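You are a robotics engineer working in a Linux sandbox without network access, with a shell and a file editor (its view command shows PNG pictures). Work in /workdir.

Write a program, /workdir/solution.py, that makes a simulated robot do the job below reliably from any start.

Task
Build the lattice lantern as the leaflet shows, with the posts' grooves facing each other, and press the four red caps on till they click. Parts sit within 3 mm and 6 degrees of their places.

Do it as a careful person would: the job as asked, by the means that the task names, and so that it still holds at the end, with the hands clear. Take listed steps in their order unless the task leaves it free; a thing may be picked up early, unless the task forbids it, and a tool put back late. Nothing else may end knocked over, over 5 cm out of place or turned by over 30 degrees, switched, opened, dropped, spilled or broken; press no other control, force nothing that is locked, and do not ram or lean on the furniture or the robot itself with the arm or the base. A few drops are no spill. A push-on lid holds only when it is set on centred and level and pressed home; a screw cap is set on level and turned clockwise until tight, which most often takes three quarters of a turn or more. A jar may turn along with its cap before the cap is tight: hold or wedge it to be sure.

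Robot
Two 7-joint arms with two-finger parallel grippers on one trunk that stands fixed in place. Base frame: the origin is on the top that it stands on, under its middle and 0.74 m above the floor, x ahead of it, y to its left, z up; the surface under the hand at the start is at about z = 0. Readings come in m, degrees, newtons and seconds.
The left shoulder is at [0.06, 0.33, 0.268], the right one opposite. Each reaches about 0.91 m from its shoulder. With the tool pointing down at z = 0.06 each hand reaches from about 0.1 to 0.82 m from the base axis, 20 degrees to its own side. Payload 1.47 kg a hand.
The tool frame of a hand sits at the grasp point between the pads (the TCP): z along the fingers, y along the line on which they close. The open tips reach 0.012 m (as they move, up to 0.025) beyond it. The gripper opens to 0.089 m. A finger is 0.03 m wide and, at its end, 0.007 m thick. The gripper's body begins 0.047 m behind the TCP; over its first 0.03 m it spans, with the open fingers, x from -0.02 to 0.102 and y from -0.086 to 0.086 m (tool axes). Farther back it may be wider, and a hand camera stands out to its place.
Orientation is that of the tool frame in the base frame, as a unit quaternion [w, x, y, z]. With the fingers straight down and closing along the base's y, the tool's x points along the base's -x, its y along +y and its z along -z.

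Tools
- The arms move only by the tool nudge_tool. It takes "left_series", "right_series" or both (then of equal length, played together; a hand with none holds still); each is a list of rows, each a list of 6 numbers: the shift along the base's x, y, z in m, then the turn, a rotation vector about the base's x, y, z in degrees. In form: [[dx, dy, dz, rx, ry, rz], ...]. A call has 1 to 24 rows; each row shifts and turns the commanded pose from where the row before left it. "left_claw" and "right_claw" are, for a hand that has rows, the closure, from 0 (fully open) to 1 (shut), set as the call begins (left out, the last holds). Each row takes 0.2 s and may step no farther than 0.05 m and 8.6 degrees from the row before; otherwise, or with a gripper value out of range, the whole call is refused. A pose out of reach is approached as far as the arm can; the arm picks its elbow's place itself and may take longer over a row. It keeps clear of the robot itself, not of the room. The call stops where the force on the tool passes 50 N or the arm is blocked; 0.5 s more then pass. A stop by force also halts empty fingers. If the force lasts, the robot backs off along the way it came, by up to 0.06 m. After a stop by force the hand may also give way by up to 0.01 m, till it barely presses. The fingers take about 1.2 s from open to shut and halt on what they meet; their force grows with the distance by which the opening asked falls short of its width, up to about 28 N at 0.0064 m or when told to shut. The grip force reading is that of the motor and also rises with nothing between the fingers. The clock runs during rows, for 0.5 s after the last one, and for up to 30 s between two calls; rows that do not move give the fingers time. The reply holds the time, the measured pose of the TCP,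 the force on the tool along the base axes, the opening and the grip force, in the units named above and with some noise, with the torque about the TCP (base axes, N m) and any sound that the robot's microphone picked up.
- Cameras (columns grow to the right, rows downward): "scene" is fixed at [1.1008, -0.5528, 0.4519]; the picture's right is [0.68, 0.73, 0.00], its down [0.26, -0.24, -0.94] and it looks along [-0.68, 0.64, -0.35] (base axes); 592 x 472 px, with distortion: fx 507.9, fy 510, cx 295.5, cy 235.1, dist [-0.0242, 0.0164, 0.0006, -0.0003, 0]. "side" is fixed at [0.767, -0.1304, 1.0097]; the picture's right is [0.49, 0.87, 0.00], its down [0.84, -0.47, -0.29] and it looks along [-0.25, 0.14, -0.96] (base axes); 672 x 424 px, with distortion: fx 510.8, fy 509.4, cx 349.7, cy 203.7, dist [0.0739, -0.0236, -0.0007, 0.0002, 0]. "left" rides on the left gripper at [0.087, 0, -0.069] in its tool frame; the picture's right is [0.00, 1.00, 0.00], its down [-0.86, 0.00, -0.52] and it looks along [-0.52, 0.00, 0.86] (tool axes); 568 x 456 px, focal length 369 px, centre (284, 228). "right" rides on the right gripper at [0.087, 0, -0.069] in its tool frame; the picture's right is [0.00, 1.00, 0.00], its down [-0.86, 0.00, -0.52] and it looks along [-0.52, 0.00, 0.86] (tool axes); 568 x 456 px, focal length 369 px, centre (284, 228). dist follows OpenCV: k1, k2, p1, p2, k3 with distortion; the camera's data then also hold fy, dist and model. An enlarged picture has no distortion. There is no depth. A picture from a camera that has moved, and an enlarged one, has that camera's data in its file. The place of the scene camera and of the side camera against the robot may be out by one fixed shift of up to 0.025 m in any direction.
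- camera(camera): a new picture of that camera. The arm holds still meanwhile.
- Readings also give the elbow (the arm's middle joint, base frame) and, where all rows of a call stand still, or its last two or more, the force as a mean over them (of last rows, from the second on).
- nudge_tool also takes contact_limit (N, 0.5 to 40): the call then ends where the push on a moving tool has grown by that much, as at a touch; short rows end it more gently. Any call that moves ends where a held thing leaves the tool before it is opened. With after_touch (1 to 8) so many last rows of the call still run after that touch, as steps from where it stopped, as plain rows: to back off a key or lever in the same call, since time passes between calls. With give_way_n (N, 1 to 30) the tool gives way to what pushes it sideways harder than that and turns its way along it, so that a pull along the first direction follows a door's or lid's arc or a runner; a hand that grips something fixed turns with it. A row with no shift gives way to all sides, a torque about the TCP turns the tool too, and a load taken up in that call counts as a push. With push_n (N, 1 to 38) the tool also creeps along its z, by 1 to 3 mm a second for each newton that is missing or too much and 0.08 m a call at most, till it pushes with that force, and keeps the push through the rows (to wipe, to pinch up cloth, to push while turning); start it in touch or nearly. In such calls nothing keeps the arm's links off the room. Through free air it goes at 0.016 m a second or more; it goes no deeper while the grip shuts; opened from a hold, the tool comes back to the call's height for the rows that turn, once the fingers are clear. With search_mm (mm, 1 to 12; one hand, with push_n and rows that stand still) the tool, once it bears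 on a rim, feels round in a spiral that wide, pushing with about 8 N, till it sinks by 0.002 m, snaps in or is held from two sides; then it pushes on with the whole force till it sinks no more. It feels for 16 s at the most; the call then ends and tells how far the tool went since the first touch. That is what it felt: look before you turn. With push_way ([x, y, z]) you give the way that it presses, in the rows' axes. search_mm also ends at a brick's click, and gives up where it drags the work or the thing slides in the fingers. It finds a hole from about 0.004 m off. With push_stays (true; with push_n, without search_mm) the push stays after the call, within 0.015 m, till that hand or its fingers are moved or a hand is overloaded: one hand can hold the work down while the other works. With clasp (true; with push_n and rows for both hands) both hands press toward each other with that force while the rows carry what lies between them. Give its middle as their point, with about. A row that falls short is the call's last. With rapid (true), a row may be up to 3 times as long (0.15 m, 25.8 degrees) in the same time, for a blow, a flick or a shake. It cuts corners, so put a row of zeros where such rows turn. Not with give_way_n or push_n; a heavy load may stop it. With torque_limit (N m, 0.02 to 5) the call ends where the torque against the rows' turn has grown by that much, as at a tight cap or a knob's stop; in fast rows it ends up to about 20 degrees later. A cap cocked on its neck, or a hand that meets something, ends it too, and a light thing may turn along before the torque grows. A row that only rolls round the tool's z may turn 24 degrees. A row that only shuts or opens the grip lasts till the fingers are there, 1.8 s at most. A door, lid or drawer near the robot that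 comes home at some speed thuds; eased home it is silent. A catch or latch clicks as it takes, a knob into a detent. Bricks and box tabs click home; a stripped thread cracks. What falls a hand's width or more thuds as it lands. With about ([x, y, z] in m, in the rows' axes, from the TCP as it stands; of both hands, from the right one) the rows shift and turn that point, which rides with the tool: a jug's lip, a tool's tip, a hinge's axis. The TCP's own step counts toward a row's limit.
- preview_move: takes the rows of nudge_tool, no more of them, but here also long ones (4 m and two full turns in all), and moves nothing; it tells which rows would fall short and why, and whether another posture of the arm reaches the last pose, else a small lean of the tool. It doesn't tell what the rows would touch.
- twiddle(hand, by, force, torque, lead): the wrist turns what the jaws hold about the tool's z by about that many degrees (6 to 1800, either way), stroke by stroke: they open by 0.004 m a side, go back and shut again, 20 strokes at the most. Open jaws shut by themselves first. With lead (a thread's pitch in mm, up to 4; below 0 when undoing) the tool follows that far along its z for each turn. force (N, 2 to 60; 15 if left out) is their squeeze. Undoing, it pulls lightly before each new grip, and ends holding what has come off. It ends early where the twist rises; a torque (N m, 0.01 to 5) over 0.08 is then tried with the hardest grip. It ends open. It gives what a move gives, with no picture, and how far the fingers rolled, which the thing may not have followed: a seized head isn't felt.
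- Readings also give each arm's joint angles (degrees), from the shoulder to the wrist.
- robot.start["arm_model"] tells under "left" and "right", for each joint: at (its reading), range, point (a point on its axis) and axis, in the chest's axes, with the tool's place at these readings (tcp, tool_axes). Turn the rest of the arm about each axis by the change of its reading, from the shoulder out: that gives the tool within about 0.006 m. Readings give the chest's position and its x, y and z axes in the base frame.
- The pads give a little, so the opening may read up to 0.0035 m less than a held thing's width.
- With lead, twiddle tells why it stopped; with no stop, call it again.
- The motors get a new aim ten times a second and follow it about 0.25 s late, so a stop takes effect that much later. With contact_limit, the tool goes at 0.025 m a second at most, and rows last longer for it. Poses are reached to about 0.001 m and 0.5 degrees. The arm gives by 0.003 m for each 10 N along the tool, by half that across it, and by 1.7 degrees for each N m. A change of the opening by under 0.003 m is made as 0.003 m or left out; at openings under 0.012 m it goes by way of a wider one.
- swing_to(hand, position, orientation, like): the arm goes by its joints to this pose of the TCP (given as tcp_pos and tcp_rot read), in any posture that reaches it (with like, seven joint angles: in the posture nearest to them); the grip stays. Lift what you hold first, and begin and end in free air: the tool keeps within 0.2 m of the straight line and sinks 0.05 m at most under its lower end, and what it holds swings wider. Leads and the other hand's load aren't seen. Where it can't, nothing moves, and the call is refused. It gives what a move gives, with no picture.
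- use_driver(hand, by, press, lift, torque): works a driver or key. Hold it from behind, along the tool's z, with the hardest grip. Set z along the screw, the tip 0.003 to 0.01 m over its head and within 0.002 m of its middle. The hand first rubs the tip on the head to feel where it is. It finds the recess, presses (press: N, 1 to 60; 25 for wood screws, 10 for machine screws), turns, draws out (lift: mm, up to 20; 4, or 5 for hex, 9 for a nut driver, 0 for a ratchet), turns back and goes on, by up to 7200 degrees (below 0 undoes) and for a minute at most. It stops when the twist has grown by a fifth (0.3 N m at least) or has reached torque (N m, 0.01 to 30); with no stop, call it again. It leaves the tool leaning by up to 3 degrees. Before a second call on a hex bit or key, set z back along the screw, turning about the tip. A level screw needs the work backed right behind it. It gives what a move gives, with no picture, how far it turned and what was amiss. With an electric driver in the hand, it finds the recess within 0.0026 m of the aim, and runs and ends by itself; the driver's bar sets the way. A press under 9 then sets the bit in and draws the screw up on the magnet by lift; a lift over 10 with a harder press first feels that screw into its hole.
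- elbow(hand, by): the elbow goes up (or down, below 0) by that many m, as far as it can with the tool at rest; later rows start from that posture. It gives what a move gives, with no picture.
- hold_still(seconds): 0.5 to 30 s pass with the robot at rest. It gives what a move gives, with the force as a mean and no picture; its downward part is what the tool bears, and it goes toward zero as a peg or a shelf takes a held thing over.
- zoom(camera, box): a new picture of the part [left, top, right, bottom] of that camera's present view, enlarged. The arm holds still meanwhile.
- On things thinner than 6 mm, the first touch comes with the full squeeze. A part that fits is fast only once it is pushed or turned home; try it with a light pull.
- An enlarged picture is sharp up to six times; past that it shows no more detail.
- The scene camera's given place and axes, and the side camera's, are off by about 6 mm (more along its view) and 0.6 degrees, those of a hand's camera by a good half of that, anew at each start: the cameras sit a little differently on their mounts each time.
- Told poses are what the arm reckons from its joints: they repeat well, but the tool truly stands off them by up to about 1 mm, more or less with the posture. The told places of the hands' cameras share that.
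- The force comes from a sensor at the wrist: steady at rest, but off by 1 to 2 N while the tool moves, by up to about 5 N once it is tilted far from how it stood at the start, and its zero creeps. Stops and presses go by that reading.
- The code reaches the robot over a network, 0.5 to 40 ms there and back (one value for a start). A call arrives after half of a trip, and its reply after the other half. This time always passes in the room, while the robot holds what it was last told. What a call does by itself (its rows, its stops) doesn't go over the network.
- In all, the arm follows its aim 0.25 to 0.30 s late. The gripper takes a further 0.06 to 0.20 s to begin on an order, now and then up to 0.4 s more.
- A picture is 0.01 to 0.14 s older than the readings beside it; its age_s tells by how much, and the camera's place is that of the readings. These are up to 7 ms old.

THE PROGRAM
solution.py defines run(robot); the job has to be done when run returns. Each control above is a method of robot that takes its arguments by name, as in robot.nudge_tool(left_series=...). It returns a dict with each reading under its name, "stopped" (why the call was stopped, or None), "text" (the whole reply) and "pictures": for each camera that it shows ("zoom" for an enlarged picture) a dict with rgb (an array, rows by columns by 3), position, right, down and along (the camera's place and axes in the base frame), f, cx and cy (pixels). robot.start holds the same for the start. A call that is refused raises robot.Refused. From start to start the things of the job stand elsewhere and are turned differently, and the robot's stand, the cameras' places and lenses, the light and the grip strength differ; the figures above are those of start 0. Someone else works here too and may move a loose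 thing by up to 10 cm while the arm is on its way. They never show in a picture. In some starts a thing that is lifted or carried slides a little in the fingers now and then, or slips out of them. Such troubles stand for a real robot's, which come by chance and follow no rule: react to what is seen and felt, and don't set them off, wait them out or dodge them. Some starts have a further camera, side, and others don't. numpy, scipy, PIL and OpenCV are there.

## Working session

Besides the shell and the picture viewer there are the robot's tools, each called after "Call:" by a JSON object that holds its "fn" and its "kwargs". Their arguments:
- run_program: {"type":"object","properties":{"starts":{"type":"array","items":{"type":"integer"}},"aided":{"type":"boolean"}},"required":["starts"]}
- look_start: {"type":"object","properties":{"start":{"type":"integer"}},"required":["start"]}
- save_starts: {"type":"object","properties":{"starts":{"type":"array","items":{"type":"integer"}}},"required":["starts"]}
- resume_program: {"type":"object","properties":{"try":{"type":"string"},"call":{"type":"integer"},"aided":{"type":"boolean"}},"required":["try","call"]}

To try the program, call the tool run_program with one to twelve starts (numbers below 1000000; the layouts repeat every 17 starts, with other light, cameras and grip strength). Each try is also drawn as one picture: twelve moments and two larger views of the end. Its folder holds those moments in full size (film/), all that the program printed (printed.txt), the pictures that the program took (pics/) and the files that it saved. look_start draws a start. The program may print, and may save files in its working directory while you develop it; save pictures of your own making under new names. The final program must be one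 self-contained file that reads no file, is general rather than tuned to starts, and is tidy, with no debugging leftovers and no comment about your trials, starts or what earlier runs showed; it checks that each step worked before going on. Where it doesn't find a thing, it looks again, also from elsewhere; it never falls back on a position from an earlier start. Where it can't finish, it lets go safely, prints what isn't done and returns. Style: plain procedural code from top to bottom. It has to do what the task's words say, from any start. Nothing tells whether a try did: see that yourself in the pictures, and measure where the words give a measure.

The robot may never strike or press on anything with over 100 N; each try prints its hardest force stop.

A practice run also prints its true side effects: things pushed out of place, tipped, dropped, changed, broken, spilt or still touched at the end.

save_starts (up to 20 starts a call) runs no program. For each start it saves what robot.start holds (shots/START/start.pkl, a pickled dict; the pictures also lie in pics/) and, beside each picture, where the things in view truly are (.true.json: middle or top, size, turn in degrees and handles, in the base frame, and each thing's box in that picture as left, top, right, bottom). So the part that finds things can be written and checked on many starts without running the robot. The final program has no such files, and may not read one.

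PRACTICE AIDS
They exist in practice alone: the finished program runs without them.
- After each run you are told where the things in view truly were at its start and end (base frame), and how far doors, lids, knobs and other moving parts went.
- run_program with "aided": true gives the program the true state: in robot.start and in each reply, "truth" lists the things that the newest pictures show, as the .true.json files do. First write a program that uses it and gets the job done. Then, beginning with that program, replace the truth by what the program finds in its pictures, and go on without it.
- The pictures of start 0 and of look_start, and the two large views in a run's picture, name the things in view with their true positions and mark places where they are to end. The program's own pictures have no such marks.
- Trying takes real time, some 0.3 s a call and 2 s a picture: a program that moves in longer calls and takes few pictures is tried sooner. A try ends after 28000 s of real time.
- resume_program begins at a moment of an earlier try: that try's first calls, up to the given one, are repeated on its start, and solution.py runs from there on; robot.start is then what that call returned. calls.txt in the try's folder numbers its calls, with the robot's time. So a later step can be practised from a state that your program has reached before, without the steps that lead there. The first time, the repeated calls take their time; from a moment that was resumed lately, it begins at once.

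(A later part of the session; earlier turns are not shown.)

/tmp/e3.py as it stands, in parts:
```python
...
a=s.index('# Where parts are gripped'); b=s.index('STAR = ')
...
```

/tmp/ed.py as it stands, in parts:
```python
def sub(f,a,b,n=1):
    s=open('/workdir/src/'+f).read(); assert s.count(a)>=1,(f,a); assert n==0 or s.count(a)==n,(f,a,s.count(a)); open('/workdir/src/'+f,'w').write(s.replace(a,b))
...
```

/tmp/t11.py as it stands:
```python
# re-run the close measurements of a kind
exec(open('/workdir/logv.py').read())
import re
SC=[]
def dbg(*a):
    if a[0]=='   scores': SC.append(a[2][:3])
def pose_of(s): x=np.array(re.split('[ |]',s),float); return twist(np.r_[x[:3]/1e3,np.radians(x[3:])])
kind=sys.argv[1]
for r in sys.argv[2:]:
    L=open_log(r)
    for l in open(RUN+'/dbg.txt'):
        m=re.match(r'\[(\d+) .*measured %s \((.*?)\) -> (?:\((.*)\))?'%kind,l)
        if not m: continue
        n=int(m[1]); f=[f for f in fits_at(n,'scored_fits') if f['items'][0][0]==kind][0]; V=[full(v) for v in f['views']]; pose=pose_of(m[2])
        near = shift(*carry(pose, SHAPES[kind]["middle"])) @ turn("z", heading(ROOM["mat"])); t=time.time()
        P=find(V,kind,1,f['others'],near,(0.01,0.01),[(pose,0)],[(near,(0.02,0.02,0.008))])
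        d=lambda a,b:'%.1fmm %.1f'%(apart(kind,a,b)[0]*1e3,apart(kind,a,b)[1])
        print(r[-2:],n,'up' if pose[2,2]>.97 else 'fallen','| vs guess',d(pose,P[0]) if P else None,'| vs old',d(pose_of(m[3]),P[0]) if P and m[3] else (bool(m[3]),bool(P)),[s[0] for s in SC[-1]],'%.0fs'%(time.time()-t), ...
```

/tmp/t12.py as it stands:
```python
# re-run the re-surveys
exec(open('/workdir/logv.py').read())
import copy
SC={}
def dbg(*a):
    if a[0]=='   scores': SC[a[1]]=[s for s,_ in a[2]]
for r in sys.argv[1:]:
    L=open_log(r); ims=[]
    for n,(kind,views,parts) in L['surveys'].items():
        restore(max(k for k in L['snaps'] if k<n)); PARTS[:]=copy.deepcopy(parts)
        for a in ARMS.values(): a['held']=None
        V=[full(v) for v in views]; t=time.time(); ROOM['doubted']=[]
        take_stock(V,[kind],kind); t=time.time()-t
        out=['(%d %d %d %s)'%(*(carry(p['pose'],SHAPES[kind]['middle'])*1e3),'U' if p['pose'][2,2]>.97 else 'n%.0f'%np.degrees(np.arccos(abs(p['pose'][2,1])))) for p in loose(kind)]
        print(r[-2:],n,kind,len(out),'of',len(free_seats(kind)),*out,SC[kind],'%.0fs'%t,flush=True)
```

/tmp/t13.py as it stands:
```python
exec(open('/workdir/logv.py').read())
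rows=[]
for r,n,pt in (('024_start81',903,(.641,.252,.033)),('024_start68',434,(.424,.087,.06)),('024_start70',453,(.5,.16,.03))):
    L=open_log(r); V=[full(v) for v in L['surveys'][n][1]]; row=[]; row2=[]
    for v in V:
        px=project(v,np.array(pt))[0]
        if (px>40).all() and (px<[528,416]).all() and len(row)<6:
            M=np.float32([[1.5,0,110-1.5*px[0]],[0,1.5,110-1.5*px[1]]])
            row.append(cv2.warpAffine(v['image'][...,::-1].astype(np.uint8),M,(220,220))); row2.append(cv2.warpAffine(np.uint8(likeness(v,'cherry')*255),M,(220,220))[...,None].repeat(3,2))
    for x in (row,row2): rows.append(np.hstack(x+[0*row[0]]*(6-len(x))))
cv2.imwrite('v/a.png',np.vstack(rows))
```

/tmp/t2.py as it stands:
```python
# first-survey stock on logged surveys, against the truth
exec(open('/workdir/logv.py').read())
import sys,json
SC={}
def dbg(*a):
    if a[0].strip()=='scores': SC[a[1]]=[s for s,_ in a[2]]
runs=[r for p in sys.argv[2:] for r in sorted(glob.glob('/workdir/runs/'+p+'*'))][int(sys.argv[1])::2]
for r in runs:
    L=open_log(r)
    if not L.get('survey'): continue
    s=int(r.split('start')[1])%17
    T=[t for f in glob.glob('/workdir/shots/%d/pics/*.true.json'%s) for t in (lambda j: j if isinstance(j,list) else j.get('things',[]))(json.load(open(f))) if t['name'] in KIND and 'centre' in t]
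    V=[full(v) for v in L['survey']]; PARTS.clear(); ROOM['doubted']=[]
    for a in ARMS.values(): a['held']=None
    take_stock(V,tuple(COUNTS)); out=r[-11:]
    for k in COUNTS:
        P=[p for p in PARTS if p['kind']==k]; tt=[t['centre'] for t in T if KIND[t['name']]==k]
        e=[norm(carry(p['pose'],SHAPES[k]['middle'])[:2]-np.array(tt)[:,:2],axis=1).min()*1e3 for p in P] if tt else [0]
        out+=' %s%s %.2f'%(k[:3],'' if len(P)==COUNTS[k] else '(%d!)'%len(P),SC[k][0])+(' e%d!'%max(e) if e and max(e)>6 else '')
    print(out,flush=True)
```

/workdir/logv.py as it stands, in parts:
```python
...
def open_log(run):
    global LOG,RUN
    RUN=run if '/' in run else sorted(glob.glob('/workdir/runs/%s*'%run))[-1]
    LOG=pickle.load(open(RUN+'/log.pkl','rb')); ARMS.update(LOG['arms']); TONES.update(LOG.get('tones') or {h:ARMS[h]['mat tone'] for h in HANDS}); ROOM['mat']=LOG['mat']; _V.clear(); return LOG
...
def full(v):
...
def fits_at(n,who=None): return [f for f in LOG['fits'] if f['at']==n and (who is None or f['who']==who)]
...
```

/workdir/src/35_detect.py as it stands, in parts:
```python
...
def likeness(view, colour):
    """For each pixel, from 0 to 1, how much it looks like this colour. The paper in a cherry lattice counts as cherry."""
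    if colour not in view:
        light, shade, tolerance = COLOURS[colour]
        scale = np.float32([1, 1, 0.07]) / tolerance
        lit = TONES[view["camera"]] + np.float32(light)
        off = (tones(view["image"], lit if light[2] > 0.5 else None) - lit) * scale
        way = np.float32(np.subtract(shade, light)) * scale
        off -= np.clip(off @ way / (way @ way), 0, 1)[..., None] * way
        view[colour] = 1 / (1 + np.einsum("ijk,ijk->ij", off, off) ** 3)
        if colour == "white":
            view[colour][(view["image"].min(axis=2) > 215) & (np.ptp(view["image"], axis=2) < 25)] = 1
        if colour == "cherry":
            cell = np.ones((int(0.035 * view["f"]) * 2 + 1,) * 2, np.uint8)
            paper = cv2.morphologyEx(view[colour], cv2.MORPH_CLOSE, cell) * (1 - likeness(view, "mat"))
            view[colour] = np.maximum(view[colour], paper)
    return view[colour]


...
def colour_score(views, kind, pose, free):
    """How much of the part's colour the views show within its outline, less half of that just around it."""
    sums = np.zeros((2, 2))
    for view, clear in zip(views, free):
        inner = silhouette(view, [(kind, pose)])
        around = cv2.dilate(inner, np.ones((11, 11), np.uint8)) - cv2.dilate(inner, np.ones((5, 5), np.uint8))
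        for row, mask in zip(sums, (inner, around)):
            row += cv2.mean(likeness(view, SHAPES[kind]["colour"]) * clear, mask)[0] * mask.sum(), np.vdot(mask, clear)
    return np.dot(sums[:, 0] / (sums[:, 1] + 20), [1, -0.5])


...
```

```bash
cd /workdir && cat > /tmp/e6.py <<'EOF'
exec(open('/tmp/ed.py').read())
sub('35_detect.py','''            cell = np.ones((int(0.035 * view["f"]) * 2 + 1,) * 2, np.uint8)
            paper = cv2.morphologyEx(view[colour], cv2.MORPH_CLOSE, cell) * (1 - likeness(view, "mat"))
            view[colour] = np.maximum(view[colour], paper)
''','''            framed = cv2.morphologyEx(view[colour], cv2.MORPH_CLOSE, np.ones((int(0.07 * view["f"]) * 2 + 1,) * 2))
            view[colour] = np.maximum(view[colour], framed * likeness(view, "lattice"))
''')
sub('00_head.py','''               red=(''','''               lattice=((0.16, 0.0, 0.6), (0.47, -0.19, -0.2), 0.06),
               red=(''')
sub('35_detect.py','''mask)[0] * mask.sum(), np.vdot(mask, clear)
    return np.dot(sums[:, 0] / (sums[:, 1] + 20), [1, -0.5])''','''mask)[0] * mask.sum(), np.vdot(mask, clear), mask.sum()
    return np.dot(sums[:, 0] / (np.maximum(sums[:, 1], 0.3 * sums[:, 2]) + 20), [1, -0.5])''')
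sub('35_detect.py','sums = np.zeros((2, 2))','sums = np.zeros((2, 3))')
EOF
python /tmp/e6.py; cat >> /tmp/t13.py <<'EOF'
rows=rows[0:2]+rows[4:6]; ims=[]
for r,n in (('024_start81',878),('024_start70',811),('024_start72',389),('024_start72',552),('024_start72',575),('024_start68',911)):
    L=open_log(r); v=full(fits_at(n,'scored_fits')[0]['views'][0]); ims.append(np.vstack([cv2.resize(v['image'][...,::-1].astype(np.uint8),(220,177)),cv2.resize(np.uint8(likeness(v,'cherry')*255),(220,177))[...,None].repeat(3,2)]))
cv2.imwrite('v/a.png',np.vstack([np.hstack([np.vstack(rows[:2])[:,:660],np.vstack(rows[2:])[:,:660]]),np.hstack(ims)]))
EOF
python /tmp/t13.py; (python /tmp/t12.py 024_start68 024_start70 > /tmp/o1 2>&1 &  python /tmp/t12.py 024_start72 024_start81 > /tmp/o2 2>&1; wait); cat /tmp/o1 /tmp/o2 | head -27
```

```text
68 434 panel 4 of 4 (491 325 64 U) (393 327 64 U) (425 183 59 U) (347 325 65 U) [1.75, 1.75, 1.74, 1.7, 1.66, 1.66, 1.66] 10s
68 476 panel 4 of 4 (491 324 64 U) (425 183 60 n90) (393 325 65 U) (346 325 65 U) [1.73, 1.73, 1.65, 1.64, 1.64, 1.64, 1.64] 10s
68 586 panel 2 of 3 (491 324 65 U) (395 324 66 U) [1.74, 1.73, 1.67, 1.65, 0.95, 0.87] 4s
68 699 panel 1 of 2 (424 42 81 n48) [1.67, 1.67, 1.66, 1.66, 1.65] 9s
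68 741 panel 2 of 2 (424 43 82 n48) (174 212 38 n58) [1.79, 1.4, 1.32, 1.1, 1.1] 9s
68 838 panel 1 of 1 (388 4 126 U) [0.95, 0.94, 0.91, 0.91] 14s
68 871 panel 1 of 1 (495 -19 142 n88) [1.0, 0.96, 0.92, 0.9] 13s
68 904 panel 1 of 1 (487 6 100 n87) [1.14, 1.08, 1.05, 1.03] 14s
68 946 panel 1 of 1 (485 -17 108 n88) [0.94, 0.91, 0.9, 0.85] 12s
70 453 panel 4 of 4 (444 323 65 U) (512 155 35 n19) (396 323 64 U) (347 323 64 U) [1.74, 1.73, 1.7, 1.68, 1.66, 1.62, 1.61] 6s
70 494 panel 4 of 4 (512 157 35 n18) (395 323 67 U) (444 323 64 U) (348 323 65 U) [1.68, 1.67, 1.62, 1.57, 1.57, 1.52, 1.51] 9s
70 643 panel 3 of 3 (345 325 62 U) (511 150 36 n11) (471 151 22 n3) [1.69, 1.63, 1.42, 1.41, 1.19, 1.14] 15s
70 759 panel 2 of 2 (512 179 34 n19) (312 78 26 n26) [1.7, 1.57, 1.56, 1.55, 1.55] 8s
70 793 panel 2 of 2 (312 78 28 n26) (512 181 34 n17) [1.62, 1.52, 1.48, 1.47, 1.47] 10s
72 425 panel 4 of 4 (440 320 64 U) (489 321 65 U) (391 322 64 U) (344 320 64 U) [1.81, 1.8, 1.8, 1.72, 1.63, 1.56, 1.53] 6s
72 475 panel 4 of 4 (440 320 65 U) (391 319 66 U) (344 319 64 U) (354 147 59 U) [1.59, 1.59, 1.57, 1.56, 1.53, 1.53, 1.53] 11s
72 520 panel 4 of 4 (439 320 64 U) (341 320 63 U) (392 320 62 U) (354 147 60 U) [1.75, 1.74, 1.69, 1.69, 1.62, 1.62, 1.56] 10s
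72 624 panel 3 of 3 (342 322 64 U) (374 154 8 n3) (325 126 18 n4) [1.71, 1.19, 1.12, 1.06, 1.03, 1.01] 14s
72 668 panel 3 of 3 (382 157 40 n8) (344 319 65 U) (328 129 22 n6) [1.62, 1.58, 1.58, 1.48, 1.48, 1.11] 14s
72 824 panel 2 of 2 (351 127 41 n17) (325 127 26 n15) [1.73, 1.64, 1.63, 1.63, 1.63] 11s
81 441 panel 4 of 4 (587 128 36 n3) (720 235 64 U) (686 270 64 U) (652 306 63 U) [1.82, 1.82, 1.82, 1.81, 1.81, 1.8, 1.8] 10s
81 546 panel 3 of 3 (588 128 37 n4) (693 238 75 n61) (721 234 61 U) [1.82, 1.72, 1.72, 1.72, 1.72, 1.72] 11s
81 662 panel 1 of 2 (645 253 30 n12) [1.82, 1.82, 1.4, 1.25, 1.24] 6s
81 903 panel 1 of 1 (641 252 32 n16) [1.68, 1.67, 1.38, 1.23] 6s
81 937 panel 1 of 1 (641 253 34 n16) [1.66, 1.66, 1.3, 1.28] 5s
81 974 panel 1 of 1 (642 252 34 n16) [1.8, 1.8, 1.4, 1.24] 4s
81 1009 panel 1 of 1 (641 252 33 n16) [1.65, 1.64, 1.35, 1.21] 5s
```

View /workdir/v/a.png

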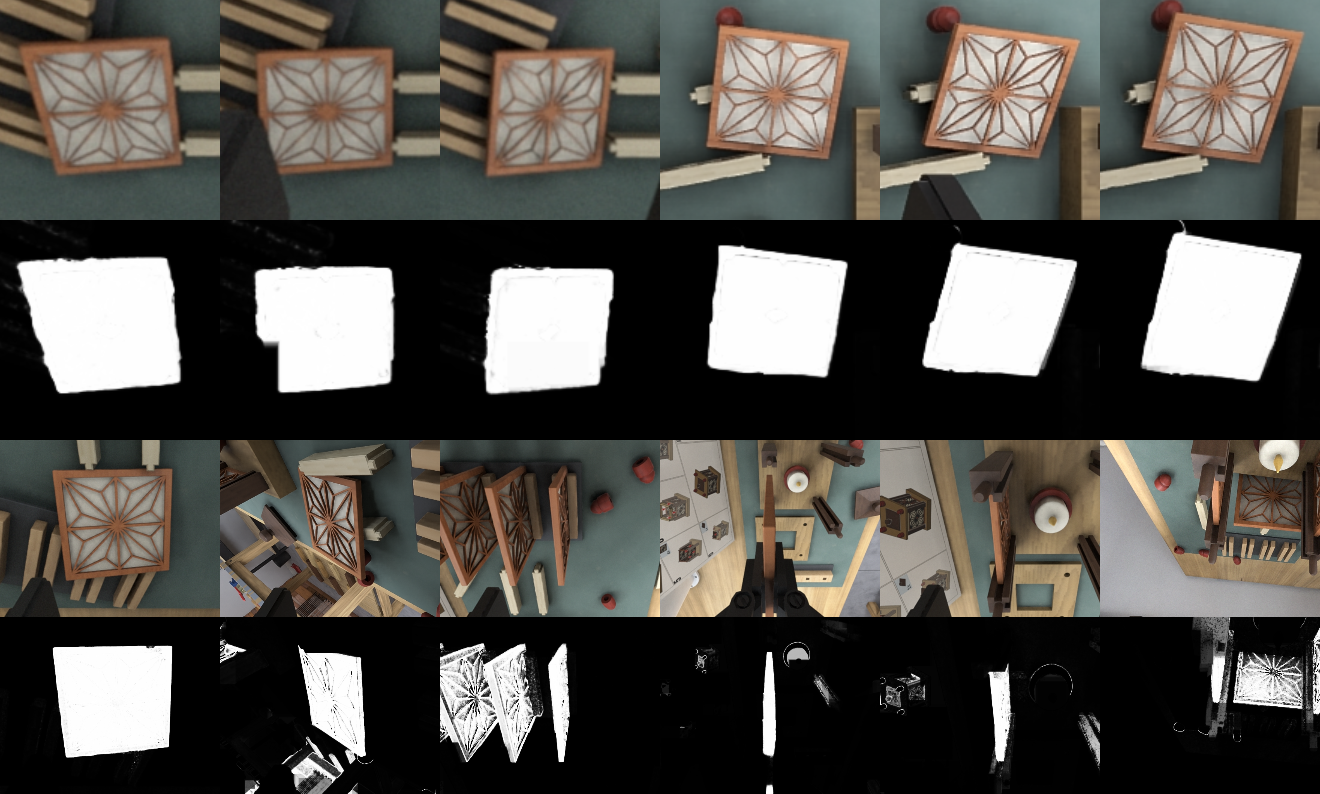

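```bash
cd /workdir && (python /tmp/t2.py 0 020 021 022 > /tmp/o1 2>&1 & python /tmp/t2.py 1 020 021 022 > /tmp/o2 2>&1; wait); cat /tmp/o1 /tmp/o2
```

```text
020_start34 bas 1.79 fra 1.82 pos 1.73 pan 1.77 lea 1.43 roo 1.83 cup 1.80 rai 1.88 can 1.71 cap 1.80
020_start39 bas 1.81 fra 1.83 pos 1.77 pan 1.71 lea 1.51 roo 1.80 cup 1.85 rai 1.82 can 1.80 cap 1.76
020_start42 bas 1.74 fra 1.80 pos 1.70 pan 1.82 lea 1.47 roo 1.84 cup 1.83 rai 1.80 can 1.54 e9! cap 1.75
020_start47 bas 1.79 fra 1.73 pos 1.71 pan 1.80 lea 1.19 roo 1.80 cup 1.72 rai 1.89 can 1.74 cap 1.76
021_start36 bas 1.79 fra 1.76 pos 1.77 pan 1.81 lea 1.42 roo 1.79 cup 1.87 rai 1.85 can 1.75 cap 1.76
021_start38 bas 1.79 fra 1.83 pos 1.71 pan 1.79 lea 1.45 roo 1.86 cup 1.82 rai 1.86 can 1.79 cap 1.76
021_start43 bas 1.80 fra 1.81 pos 1.75 pan 1.78 lea 1.44 roo 1.75 cup 1.84 rai 1.78 can 1.73 cap 1.71
021_start46 bas 1.80 fra 1.72 pos 1.75 pan 1.74 lea 1.56 roo 1.81 cup 1.83 rai 1.85 can 1.81 cap 1.80
021_start50 bas 1.70 fra 1.69 pos 1.75 pan 1.74 lea 1.55 roo 1.75 cup 1.79 rai 1.75 can 1.72 cap 1.67
021_start59 bas 1.84 fra 1.81 pos 1.76 pan 1.79 lea 1.52 roo 1.90 cup 1.84 rai 1.84 can 1.55 e8! cap 1.79
022_start51 bas 1.81 fra 1.76 pos 1.70 pan 1.75 lea 1.41 roo 1.74 cup 1.74 rai 1.78 can 1.52 cap 1.75
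022_start56 bas 1.76 fra 1.81 pos 1.75 pan 1.78 lea 1.49 roo 1.76 cup 1.77 rai 1.84 can 1.77 cap 1.77
020_start35 bas 1.85 fra 1.83 pos 1.74 pan 1.78 lea 1.53 roo 1.91 cup 1.88 rai 1.84 can 1.80 cap 1.78
020_start40 bas 1.87 fra 1.85 pos 1.71 pan 1.83 lea 1.45 roo 1.84 cup 1.86 rai 1.84 can 1.72 cap 1.81
020_start44 bas 1.84 fra 1.80 pos 1.73 pan 1.77 lea 1.42 roo 1.77 cup 1.49 rai 1.81 can 1.80 cap 1.79
020_start49 bas 1.84 fra 1.80 pos 1.71 pan 1.78 lea 1.67 roo 1.85 cup 1.85 rai 1.86 can 1.79 cap 1.78
021_start37 bas 1.76 fra 1.83 pos 1.72 pan 1.80 lea 1.46 roo 1.83 cup 1.81 rai 1.87 can 1.78 cap 1.76
021_start41 bas 1.82 fra 1.82 pos 1.71 pan 1.80 lea 1.38 roo 1.80 cup 1.82 rai 1.76 can 1.74 cap 1.81
021_start45 bas 1.84 fra 1.82 pos 1.74 pan 1.75 lea 1.54 roo 1.88 cup 1.76 rai 1.86 can 1.74 cap 1.80
021_start48 bas 1.84 fra 1.74 pos 1.69 pan 1.76 lea 1.51 roo 1.81 cup 1.76 rai 1.84 can 1.77 cap 1.75
021_start57 bas 1.82 fra 1.82 pos 1.73 pan 1.77 lea 1.53 roo 1.86 cup 1.87 rai 1.81 can 1.74 cap 1.79
021_start64 bas 1.83 fra 1.73 pos 1.74 pan 1.76 lea 1.23 roo 1.80 cup 1.84 rai 1.85 can 1.74 cap 1.77
022_start53 bas 1.74 fra 1.82 pos 1.74 pan 1.76 lea 1.49 roo 1.83 cup 1.85 rai 1.85 can 1.66 cap 1.75
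022_start62 bas 1.72 fra 1.81 pos 1.76 pan 1.77 lea 1.54 roo 1.90 cup 1.68 rai 1.84 can 1.75 cap 1.79
```

```bash
cd /workdir && (python /tmp/t11.py panel 024_start68 024_start70 022_start51 > /tmp/o1 2>&1 &  python /tmp/t11.py panel 024_start72 024_start81 022_start56 > /tmp/o2 2>&1; wait); cat /tmp/o1 /tmp/o2 | grep -v "old 0\.[012]mm 0\.[012]"
```

```text
68 450 fallen | vs guess None | vs old (False, False) [1.0, 0.93, 0.46] 1s
68 716 fallen | vs guess None | vs old (False, False) [0.53, 0.49] 1s
68 846 fallen | vs guess None | vs old (False, False) [0.52, 0.43] 1s
68 879 fallen | vs guess None | vs old (False, False) [0.54, 0.47] 1s
68 911 fallen | vs guess 49.7mm 51.9 | vs old 9.7mm 78.7 [1.13, 1.09, 1.08] 4s
68 919 up | vs guess 7.2mm 4.3 | vs old 8.5mm 11.5 [1.31, 1.3, 1.18] 5s
68 954 fallen | vs guess None | vs old (True, False) [0.95, 0.87, 0.78] 1s
68 973 up | vs guess None | vs old (True, False) [0.78, 0.76, 0.74] 5s
68 980 fallen | vs guess 3.3mm 5.6 | vs old 2.7mm 2.5 [0.86, 0.84, 0.79] 1s
68 996 fallen | vs guess None | vs old (True, False) [1.39, 1.37, 1.33] 5s
70 461 up | vs guess 1.2mm 0.5 | vs old 1.3mm 1.8 [1.48, 1.37, 1.32] 6s
70 469 fallen | vs guess None | vs old (False, False) [0.59, 0.52] 1s
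70 593 fallen | vs guess 3.1mm 0.9 | vs old 57.8mm 109.3 [1.93, 1.11, 1.1] 2s
70 651 up | vs guess 22.0mm 85.5 | vs old 28.7mm 90.4 [1.38, 1.34, 1.29] 4s
70 766 fallen | vs guess None | vs old (False, False) [0.38] 0s
70 876 fallen | vs guess 3.9mm 1.4 | vs old 74.4mm 86.1 [1.96, 1.56, 1.09] 1s
70 884 fallen | vs guess 71.8mm 85.7 | vs old 2.0mm 3.3 [1.22, 1.22, 1.18] 1s
72 492 fallen | vs guess None | vs old (False, False) [1.08, 1.04, 0.32] 1s
72 632 up | vs guess 3.6mm 4.3 | vs old 2.5mm 2.5 [1.27, 1.27, 1.26] 6s
72 641 fallen | vs guess None | vs old (False, False) [0.45] 0s
72 797 fallen | vs guess 8.6mm 5.2 | vs old (False, True) [1.37, 1.26, 1.23] 5s
81 505 up | vs guess 1.7mm 0.8 | vs old 0.5mm 0.6 [1.64, 1.63, 1.07] 1s
81 671 fallen | vs guess 18.7mm 29.7 | vs old 18.0mm 28.4 [1.65, 1.65, 1.16] 4s
81 784 fallen | vs guess 1.6mm 15.7 | vs old 17.5mm 71.7 [1.0, 0.97, 0.57] 5s
81 878 fallen | vs guess 0.7mm 0.7 | vs old 62.3mm 112.2 [1.93, 1.07, 1.01] 2s
81 912 fallen | vs guess 2.3mm 1.1 | vs old 61.3mm 116.9 [1.89, 1.11, 1.05] 2s
81 946 fallen | vs guess 0.7mm 0.6 | vs old 57.7mm 85.5 [1.9, 1.05, 1.01] 1s
81 984 fallen | vs guess 1.0mm 0.9 | vs old 55.8mm 85.2 [1.88, 1.04, 1.0] 1s
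81 1018 fallen | vs guess 2.1mm 0.8 | vs old 59.3mm 114.6 [1.9, 1.01, 0.96] 2s
81 1052 fallen | vs guess 1.0mm 0.4 | vs old 60.8mm 116.5 [1.9, 1.5, 1.06] 1s
81 1091 fallen | vs guess 1.3mm 1.6 | vs old 57.6mm 85.6 [1.91, 1.14, 1.08] 1s
```

```bash
cd /workdir && wc -l src/*.py dev3.py && cat build.sh && cat dev3.py && ls tries | tail -20
```

```text
    93 src/00_head.py
   133 src/10_kin.py
   157 src/20_shapes.py
   161 src/30_fit.py
   275 src/35_detect.py
   152 src/40_room.py
   133 src/50_move.py
   228 src/55_look.py
   300 src/60_plan.py
   180 src/65_measure.py
   244 src/70_steps.py
   115 src/80_run.py
   124 dev3.py
  2295 total
#!/bin/sh
# ./build.sh ['extra python line']
cd /workdir; cat src/*.py dev3.py > solution.py; echo "${1:-}" >> solution.py; python -m py_compile solution.py && wc -l solution.py

# ================= development only
import pickle, time as _time, traceback as _tb
np.set_printoptions(precision=1,suppress=True,linewidth=220)
NOW['calls']=0; FITS=[]; CALLS=[]; EVENTS=[]
def mmdeg(T):
    x=untwist(T); return '(%.1f %.1f %.1f|%.2f %.2f %.2f)'%(*(x[:3]*1e3),*np.degrees(x[3:]))
def dbg(*a):
    if a[0]=='SETBACK': NOW['setbacks']=NOW.get('setbacks',0)+1
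    with open('dbg.txt','a') as f: print('[%d %.0fs]'%(NOW['calls'],NOW.get('time_s',0)),*[round(float(x),4) if isinstance(x,(float,np.floating)) else x for x in a],file=f)
_KIND={'oak lantern base':'base','red candle cup':'cup','battery candle':'candle','grooved walnut post':'post','lattice panel':'panel','maple rail':'rail','oak top frame':'frame'}
def versus(kind,poses):
    out=''
    for p in poses:
        m=carry(p,SHAPES[kind]['middle']); ts=[t for t in NOW.get('truth',[]) if _KIND.get(t['name'])==kind and 'centre' in t]
        if ts:
            t=min(ts,key=lambda t:norm(m-t['centre'])); out+=' vs truth %s yaw %.1f'%(((m-t['centre'])*1e3).round(1).tolist(),(heading(p)-t.get('yaw',0)+45)%90-45)
    return out
_call=call
def call(name,**k):
    NOW['calls']+=1
    try: r=_call(name,**k)
    except Exception as e:
        dbg('REFUSED',name,e); NOW['calls']-=1; raise
    CALLS.append((NOW['calls'],name,k,{a:b for a,b in r.items() if a not in('pictures','arm_model')}))
    if 'truth' in r: NOW['truth']=r['truth']
    if r.get('stopped') and 'as much as was asked' not in r['stopped']: dbg('STOPPED',name,r['stopped'])
    for a in r:
        if 'sound' in a or 'heard' in a: dbg('SOUND',a,r[a])
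    if name in('nudge_tool','swing_to') and 'left_joint angles' in r and 'left' in ARMS and 'tree' in ROOM:
        lf=[p for p in PARTS if p['kind']=='leaflet']
        if lf:
            d=norm(carry(lf[0]['pose'],SHAPES['leaflet']['skin'])[:,None]-arm_balls('left',joints_now('left'))[0][None],axis=2).min()-BALL
            if d<0.006: dbg('NEAR LEAFLET',d,joints_now('left'))
    return r
_fit=fit
def _slim(v): return {a:b for a,b in v.items() if a in('pose','f','centre','camera','hands','tool','width','held','call')}
def fit(views,items,others,spread,pivot=None,**k):
    r=_fit(views,items,others,spread,pivot,**k)
    FITS.append(dict(at=NOW['calls'],who=_tb.extract_stack(limit=2)[0].name,views=[_slim(v) for v in views],items=items,others=others,spread=spread,pivot=pivot,result=r)); return r
import copy as _copy
SNAPS={}; MAXSET=8; RESUME=None
_holder=holder
def holder():
    SNAPS[NOW['calls']]=_copy.deepcopy((PARTS,{h:{k:v for k,v in a.items() if k!='lens'} for h,a in ARMS.items()},{k:v for k,v in ROOM.items() if k not in('tree','cloud','scene')}))
    dbg('-- checkpoint')
    return _holder()
_get_ready=get_ready
def get_ready(robot):
    global RESUME
    if robot.start['time_s']<0.5: return _get_ready(robot)
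    def _t(r): return min(abs(float(l.split()[1])-robot.start['time_s']) for l in open('/workdir/runs/%s/calls.txt'%r[0]) if l.split()[0]==str(r[1]))
    RESUME=min(RESUME,key=_t); dbg('resume',RESUME,_t(RESUME))
    L=pickle.load(open('/workdir/runs/%s/log.pkl'%RESUME[0],'rb')); P,A,R=L['snaps'][RESUME[1]]; old='tones' not in L; R.setdefault('doubted',[]); R.setdefault('fumbled',[])
    if old:
        st=pickle.load(open('/workdir/shots/%s/start.pkl'%RESUME[0].split('start')[1],'rb')); L['scene']=dict(to_view(st['pictures']['scene']),error=np.eye(4)); L['tones']={h:A[h]['mat tone'] for h in A}; L['tones']['scene']=mat_tone([L['scene']['image']]); [a.setdefault('tries',0) for a in A.values()]; [L['arms'][h].update(lens=to_view(st['pictures'][h])) for h in A]
    TONES.update(L['tones']); ROOM['scene']=L['scene']
    PARTS[:]=P; ARMS.update({h:dict(A[h],lens=L['arms'][h]['lens']) for h in A}); ROOM.update(R); NOW.update(robot.start,robot=robot,clicks=0,calls=RESUME[1]); make_shapes(); make_grips(); nudge('left',[[0]*6])
    if old: place_scene_camera()
    HOOK()
def HOOK(): pass
def dump():
    pickle.dump(dict(fits=FITS,calls=CALLS,arms=ARMS,parts=PARTS,mat=ROOM.get('mat'),snaps=SNAPS,tones=TONES,scene=ROOM.get('scene'),survey=NOW.get('dbg survey'),surveys=NOW.get('dbg surveys')),open('log.pkl','wb'))
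_run=run
def run(robot):
    t=_time.time()
    try: _run(robot)
    except TestEnd: print('test ends')
    except Exception: print(_tb.format_exc())
    dump(); print('real',round(_time.time()-t),'cpu',round(_time.process_time()),'calls',NOW['calls'],'sim',NOW.get('time_s'))

# ---- practice only: let chosen parts fall on the way, to try the recovery
DROPS={}; _rng=None; _armed=[None]; SEED=0; LAST='roof'; AGAIN={}; SKIP=()
class TestEnd(Exception): pass
def _drop(hand):
    dbg('TEST DROP',ARMS[hand]['held']['kind'],mmdeg(tool(hand)@ARMS[hand]['hold']))
    nudge(hand,[[0]*6],**{hand+'_claw':max(0.,1-(ARMS[hand]['width']+0.03)/FULL_OPENING)}); nudge(hand,[[0]*6]*2); nudge(hand,[[0]*6],**{hand+'_claw':1.0})
    raise Setback('test drop')
_fetch=fetch
def fetch(way):
    global _rng
    if _rng is None: _rng=np.random.default_rng(int(abs(ROOM['mat'][0,3]+ROOM['mat'][1,3])*1e7)+SEED)
    _fetch(way); k=way['part']['kind']; n=COUNTS[k]-len(free_seats(k)); hand=way['hand']
    if NOW.pop('again',0):
        for _ in range(60):
            p=tool(hand)@ARMS[hand]['hold']; low=carry(p,SHAPES[k]['corners'])[:,2].min()
            to=carry(ROOM['mat'],[_rng.uniform(-.12,.13),_rng.uniform(-.35,.35),_rng.uniform(.08,.16)-low+p[2,3]])
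            pose=shift(*to)@turn('z',_rng.uniform(-60,60))@turn('x',_rng.uniform(-12,12))@turn('y',_rng.uniform(-12,12))@shift(*-p[:3,3])@tool(hand)
            if hand_room(hand,pose)>0.02:
                with suppress(Setback): travel(hand,pose); break
        _drop(hand)
    if k in DROPS and not isinstance(DROPS[k],list): DROPS[k]=sorted(_rng.choice(COUNTS[k],DROPS[k],replace=False).tolist())
    if DROPS.get(k) and n>=DROPS[k][0] and way['seat'] is not None: DROPS[k].pop(0); _armed[0]=hand
_travel=travel
def travel(hand,pose,joints=None):
    if _armed[0]==hand and ARMS[hand]['held'] and joints is not None:
        _armed[0]=None; stops=route(hand,joints_now(hand),joints)
        if stops:
            pts=[joints_now(hand)]+stops; P=chain(ARMS[hand],pts)[:,7,:3,3]; d=np.r_[0,np.cumsum(norm(np.diff(P,axis=0),axis=1)+1e-3)]; u=_rng.uniform(0.02,0.9)*d[-1]
            for i in range(1,len(pts)):
                q=pts[i] if d[i]<u else pts[i-1]+(pts[i]-pts[i-1])*(u-d[i-1])/(d[i]-d[i-1])
                swing(hand,q,chain(ARMS[hand],q)[0,7])
                if d[i]>=u: break
            _drop(hand)
    return _travel(hand,pose,joints)
_work_on=work_on; _to_do=to_do
def to_do(): return [k for k in _to_do() if k not in SKIP]
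def work_on(kind):
    global SKIP
    if NOW.get('kind')!=kind: NOW['setbacks']=0; NOW['kind']=kind
    if list(STEPS).index(kind)>list(STEPS).index(LAST): raise TestEnd()
    if NOW['setbacks']>MAXSET:
        dbg('TEST FAILED',kind)
        if not DROPS or kind=='post' or any(a['held'] for a in ARMS.values()): raise TestEnd()
        SKIP+=(kind,)+dict(cup=('candle',),panel=('rail',),frame=('cap','roof')).get(kind,()); return
    n=len(built()); r=_work_on(kind)
    if len(built())>n:
        NOW['setbacks']=0
        if not free_seats(kind) and AGAIN.get(kind):   # take one out again and drop it once more
            AGAIN[kind]-=1; ps=[p for p in built() if p['kind']==kind]; p=ps[_rng.integers(len(ps))]; del p['seat']; p['misfit']=True; NOW['again']=1; dbg('TEST AGAIN',kind)
    return r
_print=print
def print(*a,**k):
    if 'file' in k or not (DROPS and a and str(a[0]).startswith('Trying')): _print(*a,**k)ls: cannot access 'tries': No such file or directory
```

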